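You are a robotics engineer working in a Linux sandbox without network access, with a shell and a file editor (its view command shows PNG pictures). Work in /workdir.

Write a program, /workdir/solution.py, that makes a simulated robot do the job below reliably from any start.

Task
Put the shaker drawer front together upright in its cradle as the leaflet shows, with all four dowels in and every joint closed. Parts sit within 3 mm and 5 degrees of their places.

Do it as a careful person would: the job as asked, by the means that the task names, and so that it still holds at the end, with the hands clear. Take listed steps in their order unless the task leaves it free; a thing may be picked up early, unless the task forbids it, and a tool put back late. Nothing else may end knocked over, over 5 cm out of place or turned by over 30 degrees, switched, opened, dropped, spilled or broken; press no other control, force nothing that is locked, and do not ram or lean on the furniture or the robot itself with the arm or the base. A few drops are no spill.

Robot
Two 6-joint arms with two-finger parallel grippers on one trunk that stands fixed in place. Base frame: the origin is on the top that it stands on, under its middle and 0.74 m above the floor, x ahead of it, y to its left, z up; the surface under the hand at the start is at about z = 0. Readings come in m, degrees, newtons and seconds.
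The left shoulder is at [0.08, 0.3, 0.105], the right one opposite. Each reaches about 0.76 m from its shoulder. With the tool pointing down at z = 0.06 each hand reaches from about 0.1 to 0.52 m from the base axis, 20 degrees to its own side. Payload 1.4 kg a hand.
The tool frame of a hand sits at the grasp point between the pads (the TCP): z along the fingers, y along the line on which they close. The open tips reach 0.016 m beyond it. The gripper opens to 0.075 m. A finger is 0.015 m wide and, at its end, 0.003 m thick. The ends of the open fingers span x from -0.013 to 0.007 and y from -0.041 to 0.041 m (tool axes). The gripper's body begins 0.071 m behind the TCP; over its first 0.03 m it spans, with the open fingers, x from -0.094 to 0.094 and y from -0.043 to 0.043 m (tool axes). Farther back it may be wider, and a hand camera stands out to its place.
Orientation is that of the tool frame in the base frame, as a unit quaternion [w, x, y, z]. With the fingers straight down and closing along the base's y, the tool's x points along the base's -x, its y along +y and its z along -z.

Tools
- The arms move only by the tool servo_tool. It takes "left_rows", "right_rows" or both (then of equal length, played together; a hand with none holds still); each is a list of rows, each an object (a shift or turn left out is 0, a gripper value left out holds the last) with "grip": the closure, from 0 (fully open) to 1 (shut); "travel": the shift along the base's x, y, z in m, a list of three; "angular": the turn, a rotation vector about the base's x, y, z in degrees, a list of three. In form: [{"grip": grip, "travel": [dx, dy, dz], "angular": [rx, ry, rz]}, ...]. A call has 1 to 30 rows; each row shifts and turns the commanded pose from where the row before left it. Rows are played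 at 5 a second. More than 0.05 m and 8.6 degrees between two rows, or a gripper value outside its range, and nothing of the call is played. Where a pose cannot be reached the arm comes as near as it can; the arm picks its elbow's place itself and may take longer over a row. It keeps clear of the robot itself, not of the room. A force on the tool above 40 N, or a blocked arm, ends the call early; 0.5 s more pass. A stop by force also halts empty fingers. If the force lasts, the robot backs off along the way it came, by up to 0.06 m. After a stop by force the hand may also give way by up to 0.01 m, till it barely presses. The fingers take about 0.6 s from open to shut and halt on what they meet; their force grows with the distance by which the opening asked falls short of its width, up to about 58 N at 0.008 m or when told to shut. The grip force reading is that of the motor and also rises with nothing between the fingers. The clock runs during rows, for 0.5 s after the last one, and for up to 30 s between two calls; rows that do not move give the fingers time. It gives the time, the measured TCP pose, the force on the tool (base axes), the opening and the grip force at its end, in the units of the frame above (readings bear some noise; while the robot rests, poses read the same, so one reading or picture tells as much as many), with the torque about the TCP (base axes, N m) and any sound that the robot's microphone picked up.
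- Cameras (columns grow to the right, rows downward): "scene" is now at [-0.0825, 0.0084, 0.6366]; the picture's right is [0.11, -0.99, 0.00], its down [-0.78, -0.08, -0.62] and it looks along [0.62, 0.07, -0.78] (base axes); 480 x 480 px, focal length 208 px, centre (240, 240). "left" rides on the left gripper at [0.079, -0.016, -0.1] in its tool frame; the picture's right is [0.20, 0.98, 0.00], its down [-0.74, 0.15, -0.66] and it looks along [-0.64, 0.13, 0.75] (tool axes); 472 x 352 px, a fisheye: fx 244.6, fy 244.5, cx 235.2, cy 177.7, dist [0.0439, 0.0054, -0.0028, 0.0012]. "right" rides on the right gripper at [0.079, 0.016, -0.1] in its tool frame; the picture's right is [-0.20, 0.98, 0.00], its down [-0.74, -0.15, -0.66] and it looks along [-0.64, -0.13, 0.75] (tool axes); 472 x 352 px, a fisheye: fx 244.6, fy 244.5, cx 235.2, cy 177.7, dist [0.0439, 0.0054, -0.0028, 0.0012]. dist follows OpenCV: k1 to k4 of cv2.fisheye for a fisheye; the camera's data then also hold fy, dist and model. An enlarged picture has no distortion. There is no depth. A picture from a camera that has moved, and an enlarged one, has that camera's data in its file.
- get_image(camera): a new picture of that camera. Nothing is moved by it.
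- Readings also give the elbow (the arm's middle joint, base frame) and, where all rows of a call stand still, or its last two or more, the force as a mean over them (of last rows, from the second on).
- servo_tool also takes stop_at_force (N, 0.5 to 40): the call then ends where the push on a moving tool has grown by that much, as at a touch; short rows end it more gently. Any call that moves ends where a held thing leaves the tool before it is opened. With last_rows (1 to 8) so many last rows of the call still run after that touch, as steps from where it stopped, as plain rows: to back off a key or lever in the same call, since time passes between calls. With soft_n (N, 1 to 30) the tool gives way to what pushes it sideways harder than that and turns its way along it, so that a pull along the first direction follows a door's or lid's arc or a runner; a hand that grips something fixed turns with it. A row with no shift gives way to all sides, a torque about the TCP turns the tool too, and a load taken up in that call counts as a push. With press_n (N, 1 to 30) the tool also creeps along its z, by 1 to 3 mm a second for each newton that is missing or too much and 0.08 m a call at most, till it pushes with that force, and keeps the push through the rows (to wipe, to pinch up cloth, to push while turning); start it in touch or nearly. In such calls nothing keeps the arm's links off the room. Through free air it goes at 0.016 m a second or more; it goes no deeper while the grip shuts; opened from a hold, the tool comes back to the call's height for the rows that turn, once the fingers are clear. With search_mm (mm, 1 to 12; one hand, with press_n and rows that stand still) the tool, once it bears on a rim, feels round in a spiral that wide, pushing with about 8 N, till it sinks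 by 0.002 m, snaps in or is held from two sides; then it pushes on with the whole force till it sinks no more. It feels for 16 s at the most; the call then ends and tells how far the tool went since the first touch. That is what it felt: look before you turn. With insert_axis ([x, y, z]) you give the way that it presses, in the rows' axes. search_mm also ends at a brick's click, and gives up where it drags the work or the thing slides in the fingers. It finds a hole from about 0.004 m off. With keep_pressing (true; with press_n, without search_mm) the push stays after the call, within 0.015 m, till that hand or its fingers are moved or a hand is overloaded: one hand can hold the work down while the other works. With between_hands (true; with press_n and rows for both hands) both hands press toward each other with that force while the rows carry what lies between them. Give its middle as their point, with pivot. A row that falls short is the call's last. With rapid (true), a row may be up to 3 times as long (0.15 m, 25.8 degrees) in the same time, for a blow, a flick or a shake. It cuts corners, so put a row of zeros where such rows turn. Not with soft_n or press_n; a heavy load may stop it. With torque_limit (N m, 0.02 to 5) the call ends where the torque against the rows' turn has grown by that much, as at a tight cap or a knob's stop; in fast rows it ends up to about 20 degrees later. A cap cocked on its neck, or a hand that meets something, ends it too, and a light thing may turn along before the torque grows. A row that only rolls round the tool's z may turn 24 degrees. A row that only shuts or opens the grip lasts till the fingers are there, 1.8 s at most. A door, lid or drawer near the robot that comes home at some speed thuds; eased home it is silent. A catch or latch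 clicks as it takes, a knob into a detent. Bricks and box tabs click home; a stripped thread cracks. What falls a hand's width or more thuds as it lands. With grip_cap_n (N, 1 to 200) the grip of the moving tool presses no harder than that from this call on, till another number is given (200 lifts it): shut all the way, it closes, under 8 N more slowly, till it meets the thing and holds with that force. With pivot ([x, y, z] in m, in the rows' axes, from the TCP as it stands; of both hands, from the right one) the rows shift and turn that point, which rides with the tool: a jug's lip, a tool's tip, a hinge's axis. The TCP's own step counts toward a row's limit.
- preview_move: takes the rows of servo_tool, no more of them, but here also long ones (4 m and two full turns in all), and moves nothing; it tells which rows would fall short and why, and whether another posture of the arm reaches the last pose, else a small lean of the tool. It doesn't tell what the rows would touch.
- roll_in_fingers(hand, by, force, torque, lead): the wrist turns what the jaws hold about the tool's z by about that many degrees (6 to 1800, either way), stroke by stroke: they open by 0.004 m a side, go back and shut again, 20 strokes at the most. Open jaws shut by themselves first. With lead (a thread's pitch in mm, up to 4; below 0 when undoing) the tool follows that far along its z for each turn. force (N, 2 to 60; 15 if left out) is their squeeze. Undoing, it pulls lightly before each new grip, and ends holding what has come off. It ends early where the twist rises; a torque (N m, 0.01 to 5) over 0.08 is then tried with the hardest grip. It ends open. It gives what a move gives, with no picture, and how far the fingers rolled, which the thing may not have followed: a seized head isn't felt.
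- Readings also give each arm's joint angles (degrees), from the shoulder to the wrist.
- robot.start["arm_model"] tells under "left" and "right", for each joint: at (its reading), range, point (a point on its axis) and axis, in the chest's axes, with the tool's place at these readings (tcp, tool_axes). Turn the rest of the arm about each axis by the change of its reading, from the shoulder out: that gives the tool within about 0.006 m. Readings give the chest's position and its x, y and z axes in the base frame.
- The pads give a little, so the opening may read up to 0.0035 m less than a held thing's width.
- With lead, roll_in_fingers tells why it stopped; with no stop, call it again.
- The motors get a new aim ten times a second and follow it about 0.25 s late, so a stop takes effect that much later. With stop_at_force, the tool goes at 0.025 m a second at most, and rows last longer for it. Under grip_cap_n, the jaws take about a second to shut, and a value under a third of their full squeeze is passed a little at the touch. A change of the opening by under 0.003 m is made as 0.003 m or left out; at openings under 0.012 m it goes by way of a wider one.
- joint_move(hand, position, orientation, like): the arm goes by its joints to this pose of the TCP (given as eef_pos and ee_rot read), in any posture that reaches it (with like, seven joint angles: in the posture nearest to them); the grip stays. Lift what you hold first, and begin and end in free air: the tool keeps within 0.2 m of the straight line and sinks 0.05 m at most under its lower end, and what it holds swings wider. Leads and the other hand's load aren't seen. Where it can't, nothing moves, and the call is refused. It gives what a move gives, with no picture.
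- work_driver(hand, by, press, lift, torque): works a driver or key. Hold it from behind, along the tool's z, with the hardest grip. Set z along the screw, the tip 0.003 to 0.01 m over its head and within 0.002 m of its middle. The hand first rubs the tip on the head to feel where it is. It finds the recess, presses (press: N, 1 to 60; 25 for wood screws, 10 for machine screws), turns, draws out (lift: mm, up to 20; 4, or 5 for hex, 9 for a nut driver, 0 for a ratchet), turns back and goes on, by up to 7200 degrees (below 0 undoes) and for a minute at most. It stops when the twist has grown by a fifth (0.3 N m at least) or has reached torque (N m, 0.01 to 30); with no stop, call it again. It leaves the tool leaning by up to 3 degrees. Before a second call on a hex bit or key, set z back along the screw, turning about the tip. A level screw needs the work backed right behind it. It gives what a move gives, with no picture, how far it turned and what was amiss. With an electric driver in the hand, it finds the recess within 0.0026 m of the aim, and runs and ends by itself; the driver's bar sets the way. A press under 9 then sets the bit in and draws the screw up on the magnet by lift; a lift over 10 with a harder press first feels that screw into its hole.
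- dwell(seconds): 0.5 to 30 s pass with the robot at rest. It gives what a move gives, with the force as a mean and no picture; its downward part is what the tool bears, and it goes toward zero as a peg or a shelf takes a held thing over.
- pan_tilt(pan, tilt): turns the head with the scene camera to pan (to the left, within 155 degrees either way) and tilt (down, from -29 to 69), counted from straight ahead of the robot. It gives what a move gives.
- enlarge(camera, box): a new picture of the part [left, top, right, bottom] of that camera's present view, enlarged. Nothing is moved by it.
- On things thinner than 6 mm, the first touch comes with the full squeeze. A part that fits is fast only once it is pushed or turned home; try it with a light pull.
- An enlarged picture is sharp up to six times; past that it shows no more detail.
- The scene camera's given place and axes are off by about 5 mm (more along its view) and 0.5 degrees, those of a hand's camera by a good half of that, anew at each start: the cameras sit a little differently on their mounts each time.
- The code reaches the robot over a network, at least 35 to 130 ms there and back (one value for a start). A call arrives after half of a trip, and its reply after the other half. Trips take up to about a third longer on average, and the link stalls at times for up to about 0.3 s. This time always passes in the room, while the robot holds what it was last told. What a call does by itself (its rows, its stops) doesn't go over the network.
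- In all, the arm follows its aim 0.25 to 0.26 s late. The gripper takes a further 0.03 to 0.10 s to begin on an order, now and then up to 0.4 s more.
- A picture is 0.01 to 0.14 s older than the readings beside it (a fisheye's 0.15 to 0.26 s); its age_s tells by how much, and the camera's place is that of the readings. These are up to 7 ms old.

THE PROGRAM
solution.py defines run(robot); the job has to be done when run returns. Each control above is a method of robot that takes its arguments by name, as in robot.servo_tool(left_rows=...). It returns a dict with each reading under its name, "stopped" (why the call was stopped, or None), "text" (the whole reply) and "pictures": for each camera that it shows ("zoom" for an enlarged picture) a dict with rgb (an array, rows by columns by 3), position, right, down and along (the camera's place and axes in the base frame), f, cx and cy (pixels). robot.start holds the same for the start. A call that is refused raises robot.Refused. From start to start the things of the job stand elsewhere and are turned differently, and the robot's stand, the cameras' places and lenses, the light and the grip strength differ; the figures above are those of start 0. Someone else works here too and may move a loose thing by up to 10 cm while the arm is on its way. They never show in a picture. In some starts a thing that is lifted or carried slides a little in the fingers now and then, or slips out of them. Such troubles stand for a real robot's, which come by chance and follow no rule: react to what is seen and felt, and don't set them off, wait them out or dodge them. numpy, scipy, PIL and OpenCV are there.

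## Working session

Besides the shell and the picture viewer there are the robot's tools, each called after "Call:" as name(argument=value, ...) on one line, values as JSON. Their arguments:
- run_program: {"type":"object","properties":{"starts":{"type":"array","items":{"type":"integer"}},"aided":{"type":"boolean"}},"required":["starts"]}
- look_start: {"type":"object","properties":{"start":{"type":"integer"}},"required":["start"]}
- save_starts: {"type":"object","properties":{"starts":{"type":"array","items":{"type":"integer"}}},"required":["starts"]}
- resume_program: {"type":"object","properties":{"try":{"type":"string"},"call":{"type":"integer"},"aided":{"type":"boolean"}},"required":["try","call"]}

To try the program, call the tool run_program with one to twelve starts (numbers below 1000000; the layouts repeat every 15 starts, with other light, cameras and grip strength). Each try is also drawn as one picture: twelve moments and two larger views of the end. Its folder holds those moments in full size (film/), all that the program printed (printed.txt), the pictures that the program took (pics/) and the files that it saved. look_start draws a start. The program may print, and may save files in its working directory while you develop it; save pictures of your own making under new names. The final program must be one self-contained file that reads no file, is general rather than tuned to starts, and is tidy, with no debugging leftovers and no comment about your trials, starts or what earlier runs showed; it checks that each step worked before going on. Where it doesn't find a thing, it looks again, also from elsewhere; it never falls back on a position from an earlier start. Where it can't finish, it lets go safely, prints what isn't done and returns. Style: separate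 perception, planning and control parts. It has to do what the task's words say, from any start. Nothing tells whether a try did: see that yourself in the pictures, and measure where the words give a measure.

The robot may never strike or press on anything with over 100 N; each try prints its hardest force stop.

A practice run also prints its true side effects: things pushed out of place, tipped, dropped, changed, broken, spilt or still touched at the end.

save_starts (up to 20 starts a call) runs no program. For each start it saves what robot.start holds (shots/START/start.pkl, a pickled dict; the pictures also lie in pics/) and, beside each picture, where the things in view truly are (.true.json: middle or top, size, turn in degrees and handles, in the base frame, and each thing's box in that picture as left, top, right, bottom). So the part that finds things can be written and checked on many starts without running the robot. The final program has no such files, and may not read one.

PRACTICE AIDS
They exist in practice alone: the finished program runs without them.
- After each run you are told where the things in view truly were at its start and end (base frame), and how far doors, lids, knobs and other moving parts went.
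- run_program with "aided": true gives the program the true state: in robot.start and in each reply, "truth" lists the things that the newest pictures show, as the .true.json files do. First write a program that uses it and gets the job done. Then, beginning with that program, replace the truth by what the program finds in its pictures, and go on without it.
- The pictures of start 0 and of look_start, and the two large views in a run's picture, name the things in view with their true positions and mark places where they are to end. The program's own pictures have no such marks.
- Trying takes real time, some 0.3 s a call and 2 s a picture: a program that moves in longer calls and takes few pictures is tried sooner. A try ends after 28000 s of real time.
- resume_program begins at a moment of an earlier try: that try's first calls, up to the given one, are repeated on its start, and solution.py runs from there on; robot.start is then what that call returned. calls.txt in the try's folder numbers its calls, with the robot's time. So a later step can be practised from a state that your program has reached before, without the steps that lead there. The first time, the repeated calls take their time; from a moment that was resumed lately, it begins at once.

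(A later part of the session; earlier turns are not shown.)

Call:
run_program(starts=[31,33,37,32,38,40])

```text
start 31: the program ran to its end; ended at 1366 s after 927 calls; force stops 0; side effects: none; picture: runs/024_start31/film.png
truly, at the start (base frame, m): grooved rail middle [0.291, 0.389, 0.025], turned -89.0 degrees; grooved rail middle [0.168, -0.18, 0.025], turned -90.0 degrees; middle muntin middle [0.531, 0.448, 0.064], turned -61.0 degrees; end stile middle [0.489, 0.522, 0.064], turned -61.0 degrees; inset panel middle [0.472, -0.277, 0.06], turned -92.0 degrees; wooden dowel middle [0.303, -0.253, 0.025], turned 0.0 degrees; wooden dowel middle [0.303, -0.333, 0.025], turned 0.0 degrees; end stile middle [0.572, 0.374, 0.064], turned 119.0 degrees; inset panel middle [0.556, -0.28, 0.06], turned -92.0 degrees; wooden dowel middle [0.303, -0.293, 0.025], turned 0.0 degrees; wooden dowel middle [0.303, -0.373, 0.025], turned 0.0 degrees; dowel holder middle [0.303, -0.313, 0.01], turned -90.0 degrees; panel holder middle [0.514, -0.278, 0.013], turned -92.0 degrees; stile holder middle [0.531, 0.448, 0.01], turned -61.0 degrees; leaflet middle [0.562, 0.047, 0.133], turned -94.0 degrees
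truly, at the end (base frame, m): grooved rail middle [0.38, 0.06, 0.037], turned 90.0 degrees; grooved rail middle [0.38, 0.061, 0.177], turned -90.0 degrees; middle muntin middle [0.38, 0.06, 0.107], turned -90.0 degrees; end stile middle [0.38, 0.225, 0.107], turned -90.0 degrees; inset panel middle [0.38, 0.14, 0.106], turned -90.0 degrees; end stile middle [0.38, -0.105, 0.107], turned 90.0 degrees; inset panel middle [0.38, -0.02, 0.106], turned -90.0 degrees
truly, parts that move: kitchen light switch turns from -25 (shut) to 25 (open) degrees: 25 at the start, 25 to 25 on the way, 25 at the end
0.93/75 rai*:0.85/142 pan:0.98/62 dow:0.91/46 sti:0.92/47 sti:0.96/49 pan:0.60/9
look [-0.1  0.4  3.9 -0.1 -0.6  2.8] h [21.2 20. ] lean [-0.1 -0.2  0.2] F [ 3.7 -1.7 -0.6]
down [-0.2  0.1 -4.2 -0.2 -1.1 -4.8] h [13.  12.5] lean [-0.  -0.1  0.2] F [ 2.2 -1.9 -0.3]
@861 entered
push 3 F [ 2.9 -2.   2.2] off [-0.5  0.7  0.7]
  [866] fit tool 0.5mm 0.18° | lea:0.94/17 cra:0.90/106 rai:0.98/85 rai*:0.93/133 pan:0.98/62 dow:0.95/37 sti:0.75/23 sti:0.97/29
look [ -0.5  -0.9 -16.5  -0.5  -0.5 -16.8] h [0.8 0.5] lean [ 0.4 -0.  -0.1] F [ 2.9 -2.   2.2]
  [873] fit tool 0.6mm 0.12° | lea:0.97/29 cra:0.87/99 rai:0.95/80 rai:0.97/264 pan:0.99/77 dow:0.93/53 sti:0.91/54 sti:0.97/29
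left [-0.1  0.6 -0.6  0.1 -0.1 -0.1]
press ('left', 30, array([ 3. ,  0. , 10.6]))
shut 0.0 [-0.8 -1.1  0. ]
  [876] fit tool 1.5mm 0.26° | cra:0.82/10 rai:0.88/67 sti:0.97/29 mun:0.90/9
  [880] fit tool 0.3mm 0.10° | lea:0.92/12 cra:0.81/35 rai:0.96/44 rai:0.90/180 sti:0.96/49 sti:0.97/39 mun:0.88/15
  [886] fit tool 1.3mm 0.29° | lea:0.90/9 cra:0.75/39 rai:0.96/49 rai:0.93/175 sti:0.98/44 sti:0.98/43 mun:0.94/15
push 3.0 F [-0.8  0.4  4.5] off [-0.6 -0.7  0.9]
push 28 F [-0.3  0.2 27.5] off [-1.3 -1.4 -0.3]
  [895] fit tool 0.4mm 0.12° | lea:0.93/13 cra:0.82/48 rai:0.96/46 rai:0.85/180 sti:0.96/51 sti:0.97/37 mun:0.93/13
press ('right', 30, array([ 3. ,  0. , 10.6]))
shut 0.0 [-0.8 -0.6 -2.3]
  [899] fit tool 2.6mm 0.27° | lea:0.95/19 cra:0.89/18 rai:0.94/32 rai:0.82/55 pan:0.96/46 sti:0.90/9 mun:0.83/11 sti:0.56/15
  [903] fit tool 0.7mm 0.09° | lea:0.96/24 cra:0.90/41 rai:0.89/37 rai:0.88/169 pan:0.93/70 sti:0.92/12 mun:0.71/13 sti:0.70/36
  [909] fit tool 0.5mm 0.21° | lea:0.95/20 cra:0.86/41 rai:0.92/37 rai:0.89/163 pan:0.97/66 sti:0.92/11 mun:0.81/15 sti:0.77/38
push 3.0 F [0.8 0.3 5.5] off [-0.5  0.2  1.9]
push 28 F [ 0.8 -0.6 27.9] off [12.   3.5  1.9]
  [917] fit tool 0.1mm 0.24° | lea:0.96/27 cra:0.85/47 rai:0.98/48 rai:0.90/168 pan:0.96/75 sti:0.92/11 mun:0.93/13 sti:0.71/30
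pressed [-0.2  0.5 -0.6  0.1 -0.  -0.1] [0.7 0.5]
@917 stock
  [927] fit | lea:0.97/34 cra:0.89/223 rai:0.99/195 rai:0.97/320 sti:0.96/56 pan:0.96/70 dow:0.96/49 sti:0.86/42 mun:0.99/68 sti:0.79/27
stock dowel[ 0.2 -0.2 -1.9 -0.6 -0.4 -0.3] dowel[ 0.4 -0.1 -1.6  0.3  0.3  0.3]  rail[-0.3  0.6 -0.7  0.1 -0.1 -0.1]
RESULT ['the first panel is not quite home'] setbacks 0 mendings [0, 0, 0, 0, 0, 1, 0, 0, 1, 0, 0] tries [[1], [1], [1], [1], [1], [1], [1, 1], [1, 1], [1], [1], [1]]
@927 end
2710 s real

start 33: the program ran to its end; ended at 1561 s after 1061 calls; force stops 0; side effects: none; picture: runs/024_start33/film.png
truly, at the start (base frame, m): grooved rail middle [0.142, -0.084, 0.025], turned -91.0 degrees; grooved rail middle [0.1, -0.559, 0.025], turned -96.0 degrees; middle muntin middle [0.443, 0.144, 0.064], turned -77.0 degrees; end stile middle [0.424, 0.227, 0.064], turned -77.0 degrees; inset panel middle [0.364, -0.588, 0.06], turned -105.0 degrees; wooden dowel middle [0.262, -0.628, 0.025], turned 9.0 degrees; end stile middle [0.462, 0.061, 0.064], turned 103.0 degrees; inset panel middle [0.445, -0.609, 0.06], turned -105.0 degrees; wooden dowel middle [0.268, -0.668, 0.025], turned 9.0 degrees; stile holder middle [0.443, 0.144, 0.01], turned -77.0 degrees; dowel holder middle [0.259, -0.608, 0.01], turned -81.0 degrees; panel holder middle [0.404, -0.598, 0.013], turned -105.0 degrees
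truly, at the end (base frame, m): grooved rail middle [0.28, -0.24, 0.037], turned -90.0 degrees; grooved rail middle [0.281, -0.241, 0.177], turned 90.0 degrees; middle muntin middle [0.28, -0.241, 0.107], turned -90.0 degrees; end stile middle [0.28, -0.076, 0.107], turned -90.0 degrees; inset panel middle [0.28, -0.162, 0.106], turned 90.0 degrees; wooden dowel middle [0.28, -0.406, 0.15], turned -12.0 degrees; end stile middle [0.28, -0.406, 0.107], turned 90.0 degrees; inset panel middle [0.28, -0.321, 0.106], turned 90.0 degrees; wooden dowel middle [0.28, -0.076, 0.15], turned 134.0 degrees
truly, parts that move: dining light switch turns from -25 (shut) to 25 (open) degrees: 25 at the start, 25 to 25 on the way, 25 at the end; kitchen light switch turns from -25 (shut) to 25 (open) degrees: 25 at the start, 25 to 25 on the way, 25 at the end

  [989] fit tool 0.3mm 0.17° | lea:0.96/48 cra:0.96/113 rai:0.91/77 rai*:0.92/104 sti:0.98/41 sti:0.93/45 sti:0.94/15
look [  1.5   1.3 -12.9   1.5  -0.6 -10.9] h [4.7 6.6] lean [1.1 0.3 0.3] F [0.8 2.  8.8]
rock
  [994] fit tool 0.4mm 0.16° | lea:0.96/47 cra:0.97/116 rai:0.90/86 rai*:0.93/104 sti:0.98/41 sti:0.93/42 sti:0.93/14
look [  0.6   0.8 -14.5   0.6  -1.3 -16.5] h [3.  1.1] lean [ 0.4 -0.3  0.4] F [0.4 0.9 7.6]
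push 12 F [-1.5 -0.3  9.8] off [ 0.3 -0.8  2.5]
  [999] fit tool 0.1mm 0.10° | lea:0.96/47 cra:0.95/122 rai:0.91/87 rai*:0.94/103 sti:0.93/28 sti:0.95/41 sti:0.93/14
look [  0.7   0.9 -14.6   0.7  -1.2 -16.4] h [2.9 1.2] lean [ 0.5 -0.3  0.4] F [-1.5 -0.3  9.8]
  [1006] fit tool 0.9mm 0.16° | lea:0.97/65 cra:0.99/113 rai:0.96/88 rai:0.98/228 sti:0.96/49 sti:0.97/60 sti:0.84/18
left [ 0.7  0.1 -2.2  0.3 -0.3  0.2]
press ('right', 35, array([ 3. ,  0. , 10.6]))
shut 0.0 [-1.2  0.5 -1.3]
  [1009] fit tool 1.5mm 0.15° | rai:0.92/38 sti:0.93/14
  [1013] fit tool 1.0mm 0.12° | lea:0.95/41 rai:0.89/111 sti:0.97/33 sti:0.94/34 cra:0.97/38 rai:0.91/43
  [1019] fit tool 0.9mm 0.29° | lea:0.95/41 rai:0.96/101 sti:0.96/27 sti:0.94/35 cra:0.95/38 rai:0.90/40
push 3.0 F [-0.1 -0.5  3.8] off [-0.2 -0.5  1.5]
push 28 F [-0.4 -0.6 25.7] off [ 1.2 -3.2 -3.3]
  moved rail [-0.7 -0.2  2.8 -0.2  0.5  0.1]
  [1028] fit tool 1.0mm 0.18° | lea:0.96/48 rai:0.94/155 sti:0.97/29 sti:0.97/29 cra:0.98/56 rai:0.91/42
press ('right', 40, array([ 3. ,  0. , 10.6]))
shut 0.0 [-1.  -0.6 -1.3]
  [1031] fit tool 1.0mm 0.17° | rai:0.73/36 pan:0.95/21 dow:0.90/19
  [1035] fit tool 0.4mm 0.09° | lea:0.89/17 rai:0.89/122 pan:0.89/27 dow:0.81/30 sti:0.97/28 cra:0.93/13 rai:0.94/32
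  [1040] fit tool 0.9mm 0.19° | lea:0.94/16 rai:0.98/117 pan:0.96/26 dow:0.77/29 sti:0.93/28 cra:0.86/13 rai:0.97/32
push 3.0 F [-0.4 -1.1  5.3] off [ 1.1 -0.1  1. ]
push 28 F [ 1.2  0.4 27.1] off [-0.3  1.  -2. ]
  [1051] fit tool 1.0mm 0.22° | lea:0.94/16 rai:0.92/122 pan:0.94/34 dow:0.97/32 sti:0.96/22 cra:0.94/17 rai:0.97/32
pressed [-0.1 -0.3 -0.8 -0.4  0.2  0.2] [0.2 1.4]
@1051 stock
  [1061] fit | lea:0.99/72 cra:0.99/277 rai:0.97/175 rai:0.98/293 sti:0.97/35 pan:0.98/48 dow:0.96/22 sti:0.97/35 mun:0.89/56 sti:0.92/35
stock dowel[ 0.1  0.2 -2.   0.8 -0.   0.7] dowel[ 0.9  0.9 -0.9  1.5 -1.1 -0.6]  rail[ 0.2 -0.4 -0.6 -0.6  0.2  0.1]
RESULT [] setbacks 2 mendings [0, 0, 0, 0, 0, 0, 0, 0, 0, 1, 0] tries [[1], [1], [1], [1], [1], [1], [1, 1], [3, 2], [1], [1], [2]]
@1061 end
3056 s real

start 37: the program ran to its end; ended at 1088 s after 680 calls; force stops 0; side effects: none; picture: runs/024_start37/film.png
truly, at the start (base frame, m): grooved rail middle [0.125, 0.012, 0.025], turned -88.0 degrees; grooved rail middle [0.215, -0.46, 0.025], turned -106.0 degrees; middle muntin middle [0.49, 0.17, 0.064], turned -62.0 degrees; end stile middle [0.45, 0.245, 0.064], turned -62.0 degrees; inset panel middle [0.44, -0.602, 0.06], turned -90.0 degrees; wooden dowel middle [0.344, -0.583, 0.025], turned -6.0 degrees; end stile middle [0.53, 0.095, 0.064], turned 118.0 degrees; inset panel middle [0.524, -0.603, 0.06], turned -90.0 degrees; wooden dowel middle [0.339, -0.623, 0.025], turned -6.0 degrees; stile holder middle [0.49, 0.17, 0.01], turned -62.0 degrees; dowel holder middle [0.346, -0.563, 0.01], turned -96.0 degrees; panel holder middle [0.482, -0.603, 0.013], turned -90.0 degrees
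truly, at the end (base frame, m): grooved rail middle [0.38, -0.24, 0.037], turned -90.0 degrees; grooved rail middle [0.215, -0.46, 0.025], turned -106.0 degrees; middle muntin middle [0.379, -0.241, 0.107], turned -90.0 degrees; end stile middle [0.379, -0.075, 0.107], turned -90.0 degrees; inset panel middle [0.38, -0.161, 0.106], turned 90.0 degrees; end stile middle [0.379, -0.405, 0.107], turned 90.0 degrees; inset panel middle [0.333, 0.089, 0.003], turned 166.0 degrees
truly, parts that move: kitchen light switch turns from -25 (shut) to 25 (open) degrees: 25 at the start, 25 to 25 on the way, 25 at the end; dining light switch turns from -25 (shut) to 25 (open) degrees: 25 at the start, 25 to 25 on the way, 25 at the end
an [ 0.1 -0.1  0.4] F [ 0.  -1.   1.2]
  [595] fit tool 0.3mm 0.03° | lea:0.90/20 cra:0.95/193 rai:0.95/18 rai:0.96/54 dow:0.95/20 sti:0.87/60 mun:0.50/37 pan*:0.98/45 dow:0.85/12
look [-2.  -0.1 24.5] h [33.2 33.2] lean [ 0.1 -0.   0.3] F [-0.4  0.1  1.7]
  [600] fit tool 0.8mm 0.24° | lea:0.95/21 cra:0.96/125 rai:0.91/22 rai:0.92/47 dow:0.90/9 sti:0.72/73 mun:0.56/42 pan:0.82/10
left [ 0.4  0.1 -0.6 -0.1 -0.1  0. ]
@600 stock
  [610] fit | lea:0.88/110 cra:0.97/296 rai:0.95/96 rai:0.98/108 sti:0.94/49 pan:0.96/27 dow:0.98/43 sti:0.77/80 mun:0.50/106 sti:0.96/74 pan:0.95/38
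stock stile[-0.2  0.7 -0.  -0.2  0.2 -0. ] untin[ 0.6 -0.6 -0.2  0.2 -0.1  0.3] panel[ 0.4  0.1 -0.7 -0.2 -0.1  0. ]
Fitting the second panel.
== second panel right 14.93 [ 0.  0. 42.] 120 0.0058
  [614] fit tool 1.6mm 0.51° | pan:0.90/9 dow:0.94/16 pan:0.71/13 lea:0.97/33 cra:0.91/34 rai:0.94/16 sti:0.86/36
  [617] fit tool 0.5mm 0.31° | pan:0.97/29 dow:0.94/15 pan:0.70/26
shut 0.0051 [-3.3  0.6  0.5]
  [626] fit tool 0.5mm 0.27° | pan:0.97/31 dow:0.94/16 pan*:0.84/18
@626 hand over from right
  [629] fit tool 1.7mm 0.60° | 
  [633] fit tool 2.4mm 0.45° tool 0.6mm 0.17° | rai:0.86/13 mun:0.36/10 pan*:0.93/53 cra:0.93/83 rai:0.55/10 sti:0.71/51
  [636] fit tool 1.5mm 0.24° tool 0.2mm 0.05° | pan*:0.57/13
shut 0.0051 [ 1.5 -0.6  0.5]
Setback: there is no free way for the right arm.
@647 stock
Setback: there is no free way for the right arm.
@649 stock
Setback: there is no free way for the right arm.
@651 stock
Setback: there is no free way for the right arm.
@653 stock
Setback: there is no free way for the right arm.
@655 stock
Setback: there is no free way for the right arm.
@657 stock
Setback: there is no free way for the right arm.
@659 stock
Setback: there is no free way for the right arm.
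@661 stock
Setback: there is no free way for the right arm.
@663 stock
Setback: there is no free way for the right arm.
@665 stock
Setback: there is no free way for the right arm.
@667 stock
Setback: there is no free way for the right arm.
@669 stock
Setback: there is no free way for the right arm.
  [673] fit tool 5.6mm 1.09° ?panel:0.45 | cra:0.83/11 sti:0.96/24
push 2.0 F [-0.5  0.8  1.7] off [-0.9  0.9  0.2]
RESULT ['the second panel is not in', 'the first upper dowel is not in', 'the second upper dowel is not in', 'the top rail is not in'] setbacks 14 mendings [0, 0, 0, 0, 0, 2, 0, 0, 0, 0, 0] tries [[1], [1], [1], [1], [1], [4], [1, 1], [0, 0], [0], [0], [0]]
@680 end
1984 s real

start 32: the program ran to its end; ended at 1437 s after 952 calls; force stops 0; side effects: none; picture: runs/024_start32/film.png
truly, at the start (base frame, m): grooved rail middle [0.206, 0.398, 0.025], turned -109.0 degrees; grooved rail middle [0.166, -0.171, 0.025], turned -84.0 degrees; middle muntin middle [0.423, 0.434, 0.064], turned -107.0 degrees; end stile middle [0.449, 0.515, 0.064], turned -107.0 degrees; inset panel middle [0.484, -0.281, 0.06], turned -75.0 degrees; wooden dowel middle [0.26, -0.174, 0.025], turned 32.0 degrees; wooden dowel middle [0.302, -0.242, 0.025], turned 32.0 degrees; end stile middle [0.398, 0.353, 0.064], turned 73.0 degrees; inset panel middle [0.565, -0.258, 0.06], turned -75.0 degrees; wooden dowel middle [0.281, -0.208, 0.025], turned 32.0 degrees; wooden dowel middle [0.323, -0.276, 0.025], turned 32.0 degrees; panel holder middle [0.525, -0.269, 0.013], turned -75.0 degrees; dowel holder middle [0.292, -0.225, 0.01], turned -58.0 degrees; stile holder middle [0.423, 0.434, 0.01], turned -107.0 degrees; leaflet middle [0.564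, 0.067, 0.133], turned -92.0 degrees
truly, at the end (base frame, m): grooved rail middle [0.33, 0.059, 0.037], turned 90.0 degrees; grooved rail middle [0.33, 0.059, 0.177], turned -90.0 degrees; middle muntin middle [0.33, 0.059, 0.107], turned -90.0 degrees; end stile middle [0.33, 0.224, 0.107], turned -90.0 degrees; inset panel middle [0.33, 0.138, 0.106], turned 90.0 degrees; end stile middle [0.33, -0.106, 0.107], turned 90.0 degrees; inset panel middle [0.33, -0.021, 0.106], turned -90.0 degrees
0. ] F [-1.8 -3.2  1.4]
push 12 F [-1.5 -2.3  8.4] off [-0.6 -0.1  3.1]
  [884] fit tool 0.3mm 0.07° | lea:0.96/26 cra:0.90/104 rai:0.87/51 rai*:0.84/149 sti:0.94/17 sti:0.97/30 pan:0.95/21 dow:0.96/27 sti:0.94/16
look [ -0.4  -0.9 -11.6  -0.4  -0.7 -16.2] h [5.4 0.9] lean [ 0.1 -0.8 -0. ] F [-1.5 -2.3  8.4]
rock
  [889] fit tool 1.1mm 0.15° | lea:0.96/27 cra:0.90/108 rai:0.84/56 rai*:0.85/146 sti:0.94/16 sti:0.97/30 pan:0.90/20 dow:0.96/26 sti:0.94/17
look [ -0.3  -0.7 -13.6  -0.3  -0.5 -16.2] h [3.4 0.8] lean [ 0.1 -0.4 -0. ] F [ 5.5  5.9 14.5]
  [896] fit tool 1.3mm 0.13° | lea:0.98/49 cra:0.88/103 rai:0.91/52 rai:0.85/268 sti:0.98/62 sti:0.64/46 pan:0.96/22 dow:0.95/18 sti:0.94/16
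left [ 1.2  0.7 -2.1 -0.  -0.5 -0. ]
press ('left', 35, array([ 3. ,  0. , 10.6]))
shut 0.0 [-0.2 -0.6 -0.2]
  [900] fit tool 0.6mm 0.20° | lea:0.92/12 rai:0.95/60 sti:0.94/16
  [904] fit tool 0.7mm 0.19° | lea:0.90/9 cra:0.87/22 rai:0.88/16 rai:0.86/170 sti:0.96/24 sti:0.89/27 mun:0.93/13
  [910] fit tool 1.1mm 0.18° | cra:0.91/22 rai:0.88/15 rai:0.89/159 sti:0.94/31 sti:0.86/27 mun:0.93/14
push 3.0 F [ 2.1 -0.3  4.9] off [-0.9  0.2  1.1]
push 28 F [-0.8  1.4 25.5] off [-1.3  0.8 -0.9]
  moved rail [-0.2 -0.3  1.8  0.1  0.4  0.1]
  [919] fit tool 0.8mm 0.10° | lea:0.93/14 cra:0.88/23 rai:0.90/20 rai:0.88/171 sti:0.97/29 sti:0.87/22 mun:0.92/11
press ('right', 30, array([ 3. ,  0. , 10.6]))
shut 0.0 [0.3 0.3 1.6]
  [923] fit tool 1.2mm 0.35° ?leaflet:0.40 | cra:0.86/13 rai:0.92/12 rai:0.77/51 pan:0.65/33
  moved leaflet [ 1.5 -1.1 -0.7 -0.  -0.3  0.4]
  [927] fit tool 1.1mm 0.24° ?leaflet:0.28 | cra:0.75/56 rai:0.97/31 rai:0.78/155 pan:0.75/52 mun:0.91/10 sti:0.94/31
  [932] fit tool 0.5mm 0.11° ?leaflet:0.38 | cra:0.79/55 rai:0.97/32 rai:0.73/142 pan:0.76/49 mun:0.91/10 sti:0.94/33
push 3.0 F [-0.2 -0.1  4.1] off [-0.   0.3  2.2]
push 28 F [-0.7  0.4 27.4] off [-1.5  1.9  0.3]
  [941] fit tool 0.8mm 0.22° ?leaflet:0.34 | cra:0.77/59 rai:0.97/31 rai:0.78/153 pan:0.81/66 mun:0.91/10 sti:0.96/26 dow:0.94/16
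pressed [ 1.4  0.4 -0.5  0.  -0.1 -0. ] [0.7 0.3]
@941 stock
  [952] fit | lea:0.98/59 cra:0.97/262 rai:0.99/122 rai:0.72/412 sti:0.98/42 pan:0.96/76 dow:0.98/63 sti:0.96/26 mun:0.96/73 sti:0.89/35
stock dowel[ 0.5  0.2 -2.   0.7 -0.5  0.3] dowel[ 1.6 -0.1 -2.   1.2  1.8  0.3]  rail[ 1.3  0.6 -0.7  0.1 -0.1 -0.1]
RESULT [] setbacks 0 mendings [0, 0, 0, 0, 0, 1, 0, 0, 0, 1, 0] tries [[1], [1], [1], [2], [1], [1], [1, 1], [1, 1], [1], [1], [1]]
@952 end
2876 s real

start 38: the program ran to its end; ended at 1418 s after 951 calls; force stops 0; side effects: none; picture: runs/024_start38/film.png
truly, at the start (base frame, m): grooved rail middle [0.291, 0.41, 0.025], turned -93.0 degrees; grooved rail middle [0.156, -0.24, 0.025], turned -93.0 degrees; middle muntin middle [0.473, 0.451, 0.064], turned -107.0 degrees; end stile middle [0.499, 0.532, 0.064], turned -107.0 degrees; inset panel middle [0.498, -0.271, 0.06], turned -85.0 degrees; wooden dowel middle [0.33, -0.23, 0.025], turned -37.0 degrees; wooden dowel middle [0.281, -0.294, 0.025], turned -37.0 degrees; end stile middle [0.448, 0.37, 0.064], turned 73.0 degrees; inset panel middle [0.582, -0.263, 0.06], turned -85.0 degrees; wooden dowel middle [0.306, -0.262, 0.025], turned -37.0 degrees; wooden dowel middle [0.257, -0.326, 0.025], turned -37.0 degrees; dowel holder middle [0.293, -0.278, 0.01], turned -127.0 degrees; panel holder middle [0.54, -0.267, 0.013], turned -85.0 degrees; stile holder middle [0.473, 0.451, 0.01], turned -107.0 degrees; leaflet middle [0.56, 0.077, 0.133], turned -89.0 degrees
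truly, at the end (base frame, m): grooved rail middle [0.38, 0.061, 0.037], turned 90.0 degrees; grooved rail middle [0.381, 0.062, 0.177], turned -90.0 degrees; middle muntin middle [0.38, 0.061, 0.107], turned -90.0 degrees; end stile middle [0.38, 0.226, 0.107], turned -90.0 degrees; inset panel middle [0.38, 0.141, 0.106], turned 90.0 degrees; end stile middle [0.381, -0.104, 0.107], turned 90.0 degrees; inset panel middle [0.38, -0.018, 0.106], turned 90.0 degrees
.3 -16.3] h [5.7 0.8] lean [-0.2 -0.9  0. ] F [-1.3 -2.5  3.2]
push 12 F [ 0.5 -2.4 10.9] off [0.8 1.1 1.9]
  [878] fit tool 1.0mm 0.31° | lea:0.93/13 cra:0.94/162 rai:0.96/104 rai*:0.84/198 sti:0.85/51 sti:0.89/27 sti:0.85/25 pan:0.96/24
look [ -1.    0.1 -11.4  -1.1  -0.3 -16.3] h [5.6 0.8] lean [-0.1 -0.8  0.1] F [ 0.5 -2.4 10.9]
rock
  [884] fit tool 0.5mm 0.07° | lea:0.93/13 cra:0.96/160 rai:0.94/103 rai*:0.84/199 sti:0.81/47 sti:0.90/28 sti:0.81/25 pan:0.96/23
look [ -0.9  -0.9 -12.4  -0.9  -0.3 -16.6] h [4.6 0.6] lean [-0.1 -0.7 -0.1] F [-1.  -1.8  9.3]
  [892] fit tool 1.3mm 0.43° | lea:0.98/47 cra:0.97/152 rai:0.91/137 rai:0.91/242 sti:0.92/58 sti:0.78/95 pan:0.97/29 sti:0.97/28
left [-0.6 -0.2 -2.6 -0.1 -0.7 -0.2]
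press ('left', 35, array([ 3. ,  0. , 10.6]))
shut 0.0 [-0.2 -1.6 -1.6]
  [896] fit tool 0.9mm 0.39° | lea:0.91/10 rai:0.77/64 sti:0.91/21
  [900] fit tool 0.3mm 0.16° | rai:0.96/22 rai:0.91/175 sti:0.95/21 sti:0.89/46 mun:0.86/13
  [905] fit tool 1.0mm 0.19° | rai:0.96/22 rai:0.95/173 sti:0.95/21 sti:0.91/45 mun:0.87/14
push 3.0 F [0.6 0.3 3. ] off [-0.5  0.6  0.6]
push 28 F [-0.1 -0.4 24.7] off [ 1.1  3.6 -2.9]
  moved rail [-0.4  0.   3.2  0.1  0.1  0.1]
  [914] fit tool 0.6mm 0.11° | lea:0.83/11 rai:0.92/169 sti:0.96/25 sti:0.93/42 mun:0.90/9 rai:0.96/25
press ('right', 30, array([ 3. ,  0. , 10.6]))
shut 0.0 [-0.3  1.4 -1.7]
  [918] fit tool 1.4mm 0.36° | lea:0.90/19 cra:0.89/17 rai:0.94/16 rai:0.97/60 pan:0.85/32 sti:0.92/11
  [922] fit tool 0.5mm 0.15° | lea:0.85/19 cra:0.89/27 rai:0.88/24 rai:0.97/172 pan:0.91/56 sti:0.92/12 mun:0.90/9 sti:0.93/40
  [931] fit tool 0.6mm 0.10° | lea:0.94/15 cra:0.93/27 rai:0.93/26 rai:0.95/166 pan:0.89/54 sti:0.92/11 mun:0.80/9 sti:0.93/41
push 3.0 F [-1.7 -1.1  1.6] off [-0.5 -0.7  1.7]
push 28 F [-2.1 -2.  23.6] off [ 2.  -0.2  0.1]
  [941] fit tool 0.3mm 0.21° | lea:0.95/21 cra:0.97/28 rai:0.92/25 rai:0.91/172 pan:0.87/59 sti:0.92/11 sti:0.92/36
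pressed [-1.2 -0.3 -0.6 -0.  -0.  -0.1] [0.7 0.5]
@941 stock
  [951] fit | lea:0.94/31 cra:0.94/317 rai:0.99/178 rai:0.96/337 sti:0.92/37 pan:0.98/49 dow:0.98/60 sti:0.79/52 mun:0.94/32 sti:0.97/35
stock dowel[-0.8  0.4 -2.   0.8 -0.6 -0.4] dowel[-1.3  0.5 -1.8  0.3  0.6  0.2]  rail[-1.3 -0.1 -0.7 -0.  -0.1 -0.1]
RESULT ['the first lower dowel is not quite home', 'the second stile is not quite home'] setbacks 0 mendings [0, 0, 0, 0, 0, 1, 0, 0, 0, 1, 0] tries [[1], [1], [1], [1], [1], [1], [1, 1], [1, 1], [1], [1], [1]]
@951 end
2831 s real

start 40: the program ran to its end; ended at 1557 s after 1044 calls; force stops 0; side effects: none; picture: runs/024_start40/film.png
truly, at the start (base frame, m): grooved rail middle [0.253, 0.324, 0.025], turned -96.0 degrees; grooved rail middle [0.192, -0.14, 0.025], turned -71.0 degrees; middle muntin middle [0.426, 0.377, 0.064], turned -69.0 degrees; end stile middle [0.395, 0.457, 0.064], turned -69.0 degrees; inset panel middle [0.475, -0.297, 0.06], turned -104.0 degrees; wooden dowel middle [0.32, -0.211, 0.025], turned 20.0 degrees; wooden dowel middle [0.348, -0.286, 0.025], turned 20.0 degrees; end stile middle [0.456, 0.298, 0.064], turned 111.0 degrees; inset panel middle [0.557, -0.318, 0.06], turned -104.0 degrees; wooden dowel middle [0.334, -0.249, 0.025], turned 20.0 degrees; wooden dowel middle [0.361, -0.324, 0.025], turned 20.0 degrees; dowel holder middle [0.341, -0.267, 0.01], turned -70.0 degrees; stile holder middle [0.426, 0.377, 0.01], turned -69.0 degrees; panel holder middle [0.516, -0.307, 0.013], turned -104.0 degrees; leaflet middle [0.619, 0.06, 0.133], turned -90.0 degrees
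truly, at the end (base frame, m): grooved rail middle [0.38, 0.061, 0.037], turned 90.0 degrees; grooved rail middle [0.381, 0.061, 0.177], turned -90.0 degrees; middle muntin middle [0.381, 0.061, 0.107], turned -90.0 degrees; end stile middle [0.381, 0.226, 0.107], turned -90.0 degrees; inset panel middle [0.38, 0.141, 0.106], turned -90.0 degrees; end stile middle [0.381, -0.104, 0.107], turned 90.0 degrees; inset panel middle [0.38, -0.018, 0.106], turned -90.0 degrees
truly, parts that move: kitchen light switch turns from -25 (shut) to 25 (open) degrees: 25 at the start, 25 to 25 on the way, 25 at the end
/10 mun:0.83/11
  [959] fit tool 0.2mm 0.18° | lea:0.94/17 cra:0.87/30 rai:0.75/168 rai:0.96/26 pan:0.98/44 sti:0.91/10 mun:0.87/14 sti:0.95/36
  [966] fit tool 1.4mm 0.28° | lea:0.93/14 cra:0.90/30 rai:0.71/163 rai:0.85/26 pan:0.93/40 sti:0.92/11 mun:0.67/14 sti:0.95/37
push 3.0 F [0.2 2.3 5.1] off [ 0.5 -1.5  2.1]
push 28 F [-0.6 -0.6 24.5] off [ 0.6 -1.1  0.7]
  [975] fit tool 0.4mm 0.16° | lea:0.95/20 cra:0.88/39 rai:0.79/168 rai:0.86/28 pan:0.98/49 sti:0.92/12 mun:0.71/13 sti:0.94/35
pressed [-1.   0.7 -1.2  0.1 -0.1  0. ] [1.5 0.9]
@975 stock
  [985] fit | lea:0.96/27 cra:0.94/323 rai:0.81/333 rai:1.00/200 sti:0.98/47 pan:0.98/61 dow:0.98/53 sti:0.92/48 mun:0.96/45 sti:0.94/33
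stock dowel[-0.4 -0.  -2.   0.  -0.3 -0.1] dowel[-0.4 -0.4 -1.8  0.5  0.7 -0.1]  rail[-1.   0.7 -1.   0.2 -0.1  0. ]
The top rail is not home yet.
press ('left', 30, array([ 3. ,  0. , 10.6]))
shut 0.0 [ 0.5 -0.4  0. ]
  [988] fit tool 0.5mm 0.36° | rai:0.95/65 sti:0.96/23
  [992] fit tool 0.4mm 0.04° | rai:0.87/165 rai:0.82/10 sti:0.98/43 sti:0.98/46 mun:0.94/15
  [999] fit tool 0.1mm 0.09° | rai:0.85/161 rai:0.83/11 sti:0.98/40 sti:0.98/48 mun:0.94/16
push 3.0 F [-1.3  0.3  1.9] off [0.  1.1 0.3]
push 28 F [-0.8 -0.6 26.7] off [-0.   2.2 -0.3]
  [1009] fit tool 1.2mm 0.18° | lea:0.90/9 rai:0.93/163 rai:0.97/30 sti:0.98/41 sti:0.98/44 mun:0.92/12
press ('right', 30, array([ 3. ,  0. , 10.6]))
shut 0.0 [0.6 0.3 0.6]
  [1013] fit tool 1.0mm 0.17° | lea:0.93/14 cra:0.88/15 rai:0.78/58 rai:0.89/17 pan:0.92/23 sti:0.82/10 mun:0.83/11
  [1017] fit tool 0.4mm 0.10° | lea:0.94/16 cra:0.96/24 rai:0.73/168 rai:0.91/32 pan:0.95/43 sti:0.92/11 mun:0.67/14 sti:0.94/35
  [1024] fit tool 0.8mm 0.12° | lea:0.93/13 cra:0.85/26 rai:0.71/166 rai:0.90/30 pan:0.98/40 sti:0.92/11 mun:0.81/15 sti:0.95/38
push 3.0 F [-0.1  0.5  3.4] off [-0.4 -1.6  1.6]
push 28 F [-1.5  0.1 27.3] off [ 0.7 -1.7  0.4]
  [1034] fit tool 0.3mm 0.14° | lea:0.95/19 cra:0.84/37 rai:0.80/168 rai:0.90/30 pan:0.94/49 sti:0.92/12 mun:0.93/13 sti:0.94/35
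pressed [-1.   0.5 -1.   0.1 -0.   0. ] [1.  0.9]
@1034 stock
  [1044] fit | lea:0.96/26 cra:0.91/322 rai:0.86/332 rai:1.00/201 sti:0.98/48 pan:0.98/61 dow:0.98/53 sti:0.94/48 mun:0.96/46 sti:0.94/33
stock dowel[-0.4 -0.  -2.   0.  -0.3 -0.1] dowel[-0.4 -0.4 -1.8  0.5  0.7 -0.1]  rail[-1.   0.4 -1.   0.2 -0.   0. ]
RESULT [] setbacks 0 mendings [0, 0, 0, 0, 0, 1, 0, 0, 0, 1, 1] tries [[1], [2], [1], [1], [1], [2], [1, 1], [1, 1], [1], [1], [1]]
@1044 end
2955 s real
```

```bash
cd /workdir; grep -n -v '^  \[' runs/024_start37/printed.txt | cut -c1-170 | sed -n 1,200p | grep -v '^[0-9]*:steer\|^[0-9]*:down\|^[0-9]*:up' | head -120; ls runs/024_start37 runs/024_start37/fits | tail -30
```

```text
1:@2 stock
2:  moved rail [-3.  -4.8  0.  -0.   0.   0.9]
4:search scene ['leaflet', 'cradle', 'rail', 'rail', 'stile holder', 'panel holder', 'dowel holder'] not found []
5:stock 
6:Fitting the bottom rail.
7:== bottom rail right 0.2 [0. 0. 6.] 165 0.019
10:shut 0.0189 [-0.3  0.4  0.4]
14:look [ 0.9  1.1 12.4  0.9  0.1 10. ] h [34.3 32.1] lean [ 0.   0.4 -0.2] F [ 0.1 -1.1 -1.6]
15:hop 0 0
20:look [0.9 1.1 5.3 0.9 0.3 3. ] h [27.2 25.2] lean [ 0.   0.4 -0.1] F [ 0.5 -0.3 -1. ]
23:look [ 0.1 -0.7  3.9  0.1  0.4  2.8] h [25.8 24.8] lean [-0.   0.2  0.2] F [ 0.4 -0.1 -1.1]
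26:@48 entered
27:push 3 F [2.9 0.3 3.1] off [-0.5 -0.4 -0. ]
29:look [  0.6  -0.3 -22.2   0.6  -0.3 -21.5] h [-0.2  0.5] lean [-0.  -0.1 -0. ] F [2.9 0.3 3.1]
31:left [ 0.6 -0.3  0.   0.1 -0.   0. ]
32:@60 stock
34:stock  rail[ 0.5 -0.3  0.1  0.2 -0.1  0. ]
35:Fitting the first lower dowel.
36:== first lower dowel right 1.03 [ 0.   0.  15.5] 165 0.0095
39:shut 0.0078 [-2.1  2.3  0.1]
43:look [ 0.6 -2.2  7.5] h [26.7 26.8] lean [-0.7 -0.4  0.5] F [ 1.6  0.9 -0.2]
44:hop 0 0
47:look [-0.8 -0.5  3.6] h [22.8 22.8] lean [-0.   0.3  0.3] F [2.4 1.  0.8]
50:look [-0.3 -0.2  3.6] h [22.8 22.7] lean [-0.   0.3 -0. ] F [-1.2 -0.7 -0.3]
53:@107 entered
54:push 13 F [-1.1 -0.5 10.3] off [ 1.   1.2 -0.6]
56:look [  0.1  -0.  -21. ] h [-1.8 -1.8] lean [-0.1  0.1 -0. ] F [-1.1 -0.5 10.3]
58:left [ 0.5 -0.6 -1.9 -0.  -0.   0. ]
59:@117 stock
61:stock  rail[ 0.5 -0.3  0.2  0.1 -0.   0.1] dowel[ 0.5 -0.6 -1.9  0.  -0.1  0.1]
62:Fitting the second lower dowel.
63:== second lower dowel right 1.08 [ 0.   0.  15.5] 165 0.0095
66:shut 0.0078 [ 0.8 -1.   0.2]
70:look [ 0.1  0.7 10.9] h [30.3 30.3] lean [-0.2  0.2  0.2] F [-0.4  0.2  0.5]
71:hop 0 0
75:look [-0.8  0.1  1.6] h [21. 21.] lean [-0.2  0.2  0.2] F [ 0.4 -0.2 -1.2]
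78:look [-0.9  0.6  4.4] h [23.8 23.8] lean [-0.1  0.2 -0.1] F [1.2 0.4 1.2]
81:look [-0.9  0.3  3.9] h [23.3 23.2] lean [-0.1  0.2 -0. ] F [ 1.9 -0.2  0.1]
83:@168 entered
84:push 13 F [-0.9  1.  11.3] off [-0.3 -0.2 -0.6]
86:look [ -0.2  -0.2 -20. ] h [-0.8 -0.9] lean [0.  0.2 0.3] F [-0.9  1.  11.3]
88:left [ 0.6 -0.5 -1.  -0.   0.2  0.3]
89:@179 stock
91:stock  rail[ 0.6 -0.4  0.2  0.1 -0.   0. ] dowel[ 0.5 -0.6 -1.9  0.  -0.1  0.1] dowel[ 0.6 -0.5 -1.   0.   0.2  0.3]
92:Fitting the first stile.
93:== first stile left 0.95 [ 0.  0. 30.] 140 0.05
96:shut 0.0492 [-0.7 -0.2  0.2]
100:look [-2.7 -1.3 12.4] h [29.9 29.2] lean [-0.5  1.   0. ] F [ 0.9 -3.5  0.8]
101:hop 0 0
106:look [ 0.6 -0.9  3.2] h [20.2 20.4] lean [ 0.3 -0.2 -0.1] F [ 1.1 -3.6 -0.1]
109:look [-0.1 -1.3 -0.7] h [16.4 16.3] lean [ 0.1  0.2 -0.2] F [ 1.3 -3.1  0.6]
112:look [-0.1  0.6  4.3] h [21.4 21.3] lean [0.1 0.2 0.1] F [ 0.1 -1.  -0.3]
114:@234 entered
115:push 3 F [ 1.2 -2.5  5.1] off [-1.4 -0.3  1.8]
117:look [ -0.6  -0.2 -16.8] h [0.3 0.3] lean [0.2 0.  0.3] F [ 1.2 -2.5  5.1]
119:left [-0.3 -0.5 -0.3  0.2  0.   0.4]
120:@244 stock
122:stock dowel[ 0.4 -0.6 -1.9 -0.  -0.   0.4] dowel[ 0.5 -0.5 -1.1  0.   0.2  0.4] stile[-0.3 -0.4 -0.4  0.2 -0.   0.4]
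123:Fitting the second stile.
124:== second stile right 1.39 [ 0.  0. 30.] 130 0.05
127:shut 0.0495 [-4.2 -4.6 -0.2]
131:look [ 0.7 -0.3 19.1] h [36.9 37. ] lean [-0.  -0.1  0. ] F [-0.5 -0.9  0.1]
132:hop 0 0
138:look [ 0.6 -0.1  4. ] h [21.7 21.9] lean [-0.1 -0.3 -0.3] F [ 1.  -0.6  0.9]
140:@283 entered
141:push 3 F [-0.5 -0.7  3.7] off [-0.8 -0.3  0.2]
143:look [ -0.2  -0.1 -17.3] h [0.6 0.6] lean [-0.2 -0.   0. ] F [-0.5 -0.7  3.7]
145:left [ 0.1  0.7  0.2 -0.2  0.1  0.1]
146:@293 stock
148:stock dowel[ 0.2 -0.6 -1.1 -0.1  0.2  0.5] stile[-0.4 -0.4 -0.3  0.1 -0.   0.4] stile[ 0.1  0.7  0.2 -0.2  0.1  0.2]
149:Fitting the muntin.
150:== muntin right 2.16 [ 0.  0. 30.] 125 0.04
153:shut 0.039 [1.2 1.1 0. ]
157:look [-1.2  2.  14.4] h [22.7 22.5] lean [ 0.6  0.4 -0.4] F [ 0.8 -0.5  0.8]
158:hop 0 0
163:look [-1.4 -0.1  3.6] h [11.8 11.8] lean [-0.6 -0.   0.2] F [-1.6  0.  -0.2]
166:look [0.6 0.4 3.3] h [11.3 11.4] lean [ 0.1 -0.1 -0.1] F [ 1.8 -0.4  1.1]
169:look [ 2.  -0.9  0.2] h [8.1 8.5] lean [-0.2 -0.8  0.4] F [ 0.5 -0.2 -0.1]
173:look [-1.1  4.4 -1. ] h [7. 7.] lean [ 1.1 -0.   0. ] F [ 0.7 -0.3  1.2]
174:hop 0 1
178:look [ 1.8 -1.7  1.3] h [9.1 9.4] lean [-0.3 -0.5  0.5] F [-0.1 -0.5 -0.3]
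181:look [-1.7  0.3  3.4] h [11.4 11.1] lean [0.2 0.5 0.2] F [-0.5 -0.5 -0.1]
184:look [1.3 0.6 3.9] h [11.7 11.7] lean [ 0.2 -0.  -0.1] F [ 0.2 -0.8 -1.4]
187:look [0.8 2.7 0.9] h [8.7 8.6] lean [0.9 0.2 0. ] F [ 0.5 -1.4  1.6]
188:hop 0 2
192:look [-0.4 -0.4  2.9] h [10.6 10.5] lean [-0.1  0.2  0.1] F [-1.5 -1.  -1.2]
195:look [-0.9  2.6  1. ] h [8.7 8.6] lean [0.6 0.3 0.1] F [ 1.3 -0.4  1.6]
196:hop 0 3
201:look [-0.2  0.7  1.7] h [9.4 9.4] lean [ 0.   0.1 -0.1] F [-0.9 -0.5 -0.3]
204:@404 entered
205:push 3 F [ 1.2 -0.2  3.6] off [1.5 0.6 1.2]
207:look [-0.4  3.2 -6.2] h [1.5 1.4] lean [ 0.5  0.1 -0.2] F [ 1.2 -0.2  3.6]
208:push 7 F [1.  1.2 5.7] off [2.3 0.1 1.3]
210:look [-0.4  3.2 -6.2] h [1.5 1.4] lean [ 0.5  0.2 -0.2] F [1.  1.2 5.7]
212:look [-0.3  3.2 -6.2] h [1.4 1.4] lean [ 0.4 -0.  -0. ] F [1.6 0.9 0.4]
213:  moved muntin [-0.9 -0.2  2.  -0.  -0.  -1.5]
215:left [-0.5  0.7  2.8  0.4 -0.  -1.6]
216:@421 stock
218:stock stile[-0.3 -0.5 -0.6  0.4 -0.5 -0. ] stile[ 0.5  1.   0.9 -0.5  0.2  0.3] untin[-0.4  1.   3.6 -0.2  0.2 -0.7]
219:The muntin is not home yet.
220:  moved muntin [-3.1 -0.8 -5.3  0.  -0.3  0.1]
223:Setback: the muntin does not show where it was.
224:@440 stock
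226:stock stile[-0.4 -0.5 -0.4  0.2 -0.3 -0. ] stile[ 0.3  1.   0.5 -0.5  0.3  0.2] untin[-3.6 -0.1 -1.2 -0.1 -0.1 -0.2]
227:The muntin is not home yet.
230:shut 0.039 [1.5 0.4 1.3]
231:@462 entered
232:push 3 F [-0.2  0.9  2.5] off [ 0.1  3.  -0.8]
234:look [-4.5 -0.3 -7.8] h [ 0.  -0.3] lean [ 0.   0.7 -0.2] F [-0.2  0.9  2.5]
236:look [-1.8 -0.1 -7.9] h [-0.1 -0.3] lean [0.1 0.4 0.1] F [1.7 1.5 1.9]
238:look [-0.2  0.5 -5.1] h [2.8 2.6] lean [ 0.3  0.4 -0.1] F [-0.9  0.5 -2.3]
240:left [ 0.1 -0.7  0.6  0.5 -0.   0. ]
241:@481 stock
243:stock stile[-0.4 -0.7 -0.3  0.1 -0.2 -0. ] stile[-0.1  0.8  0.1 -0.3  0.2  0.1] untin[ 0.1 -0.7  0.6  0.5 -0.   0. ]
244:Fitting the first panel.
245:== first panel right 8.21 [0. 0. 6.] 155 0.0058
248:shut 0.0051 [-0.4 -1.2  0.4]
250:@506 hand over from right
251:  moved panel [-2.7  0.   3.1  0.1 -0.3 -0. ]
255:shut 0.0051 [-0.1 -0.2  0. ]
0481.jpg
0491.jpg
0495.jpg
0498.jpg
0506.jpg
0509.jpg
0513.jpg
0516.jpg
0525.jpg
0529.jpg
0533.jpg
0542.jpg
0550.jpg
0558.jpg
0562.jpg
0572.jpg
0579.jpg
0583.jpg
0587.jpg
0591.jpg
0595.jpg
0600.jpg
0610.jpg
0614.jpg
0617.jpg
0626.jpg
0629.jpg
0633.jpg
0636.jpg
0673.jpg
```

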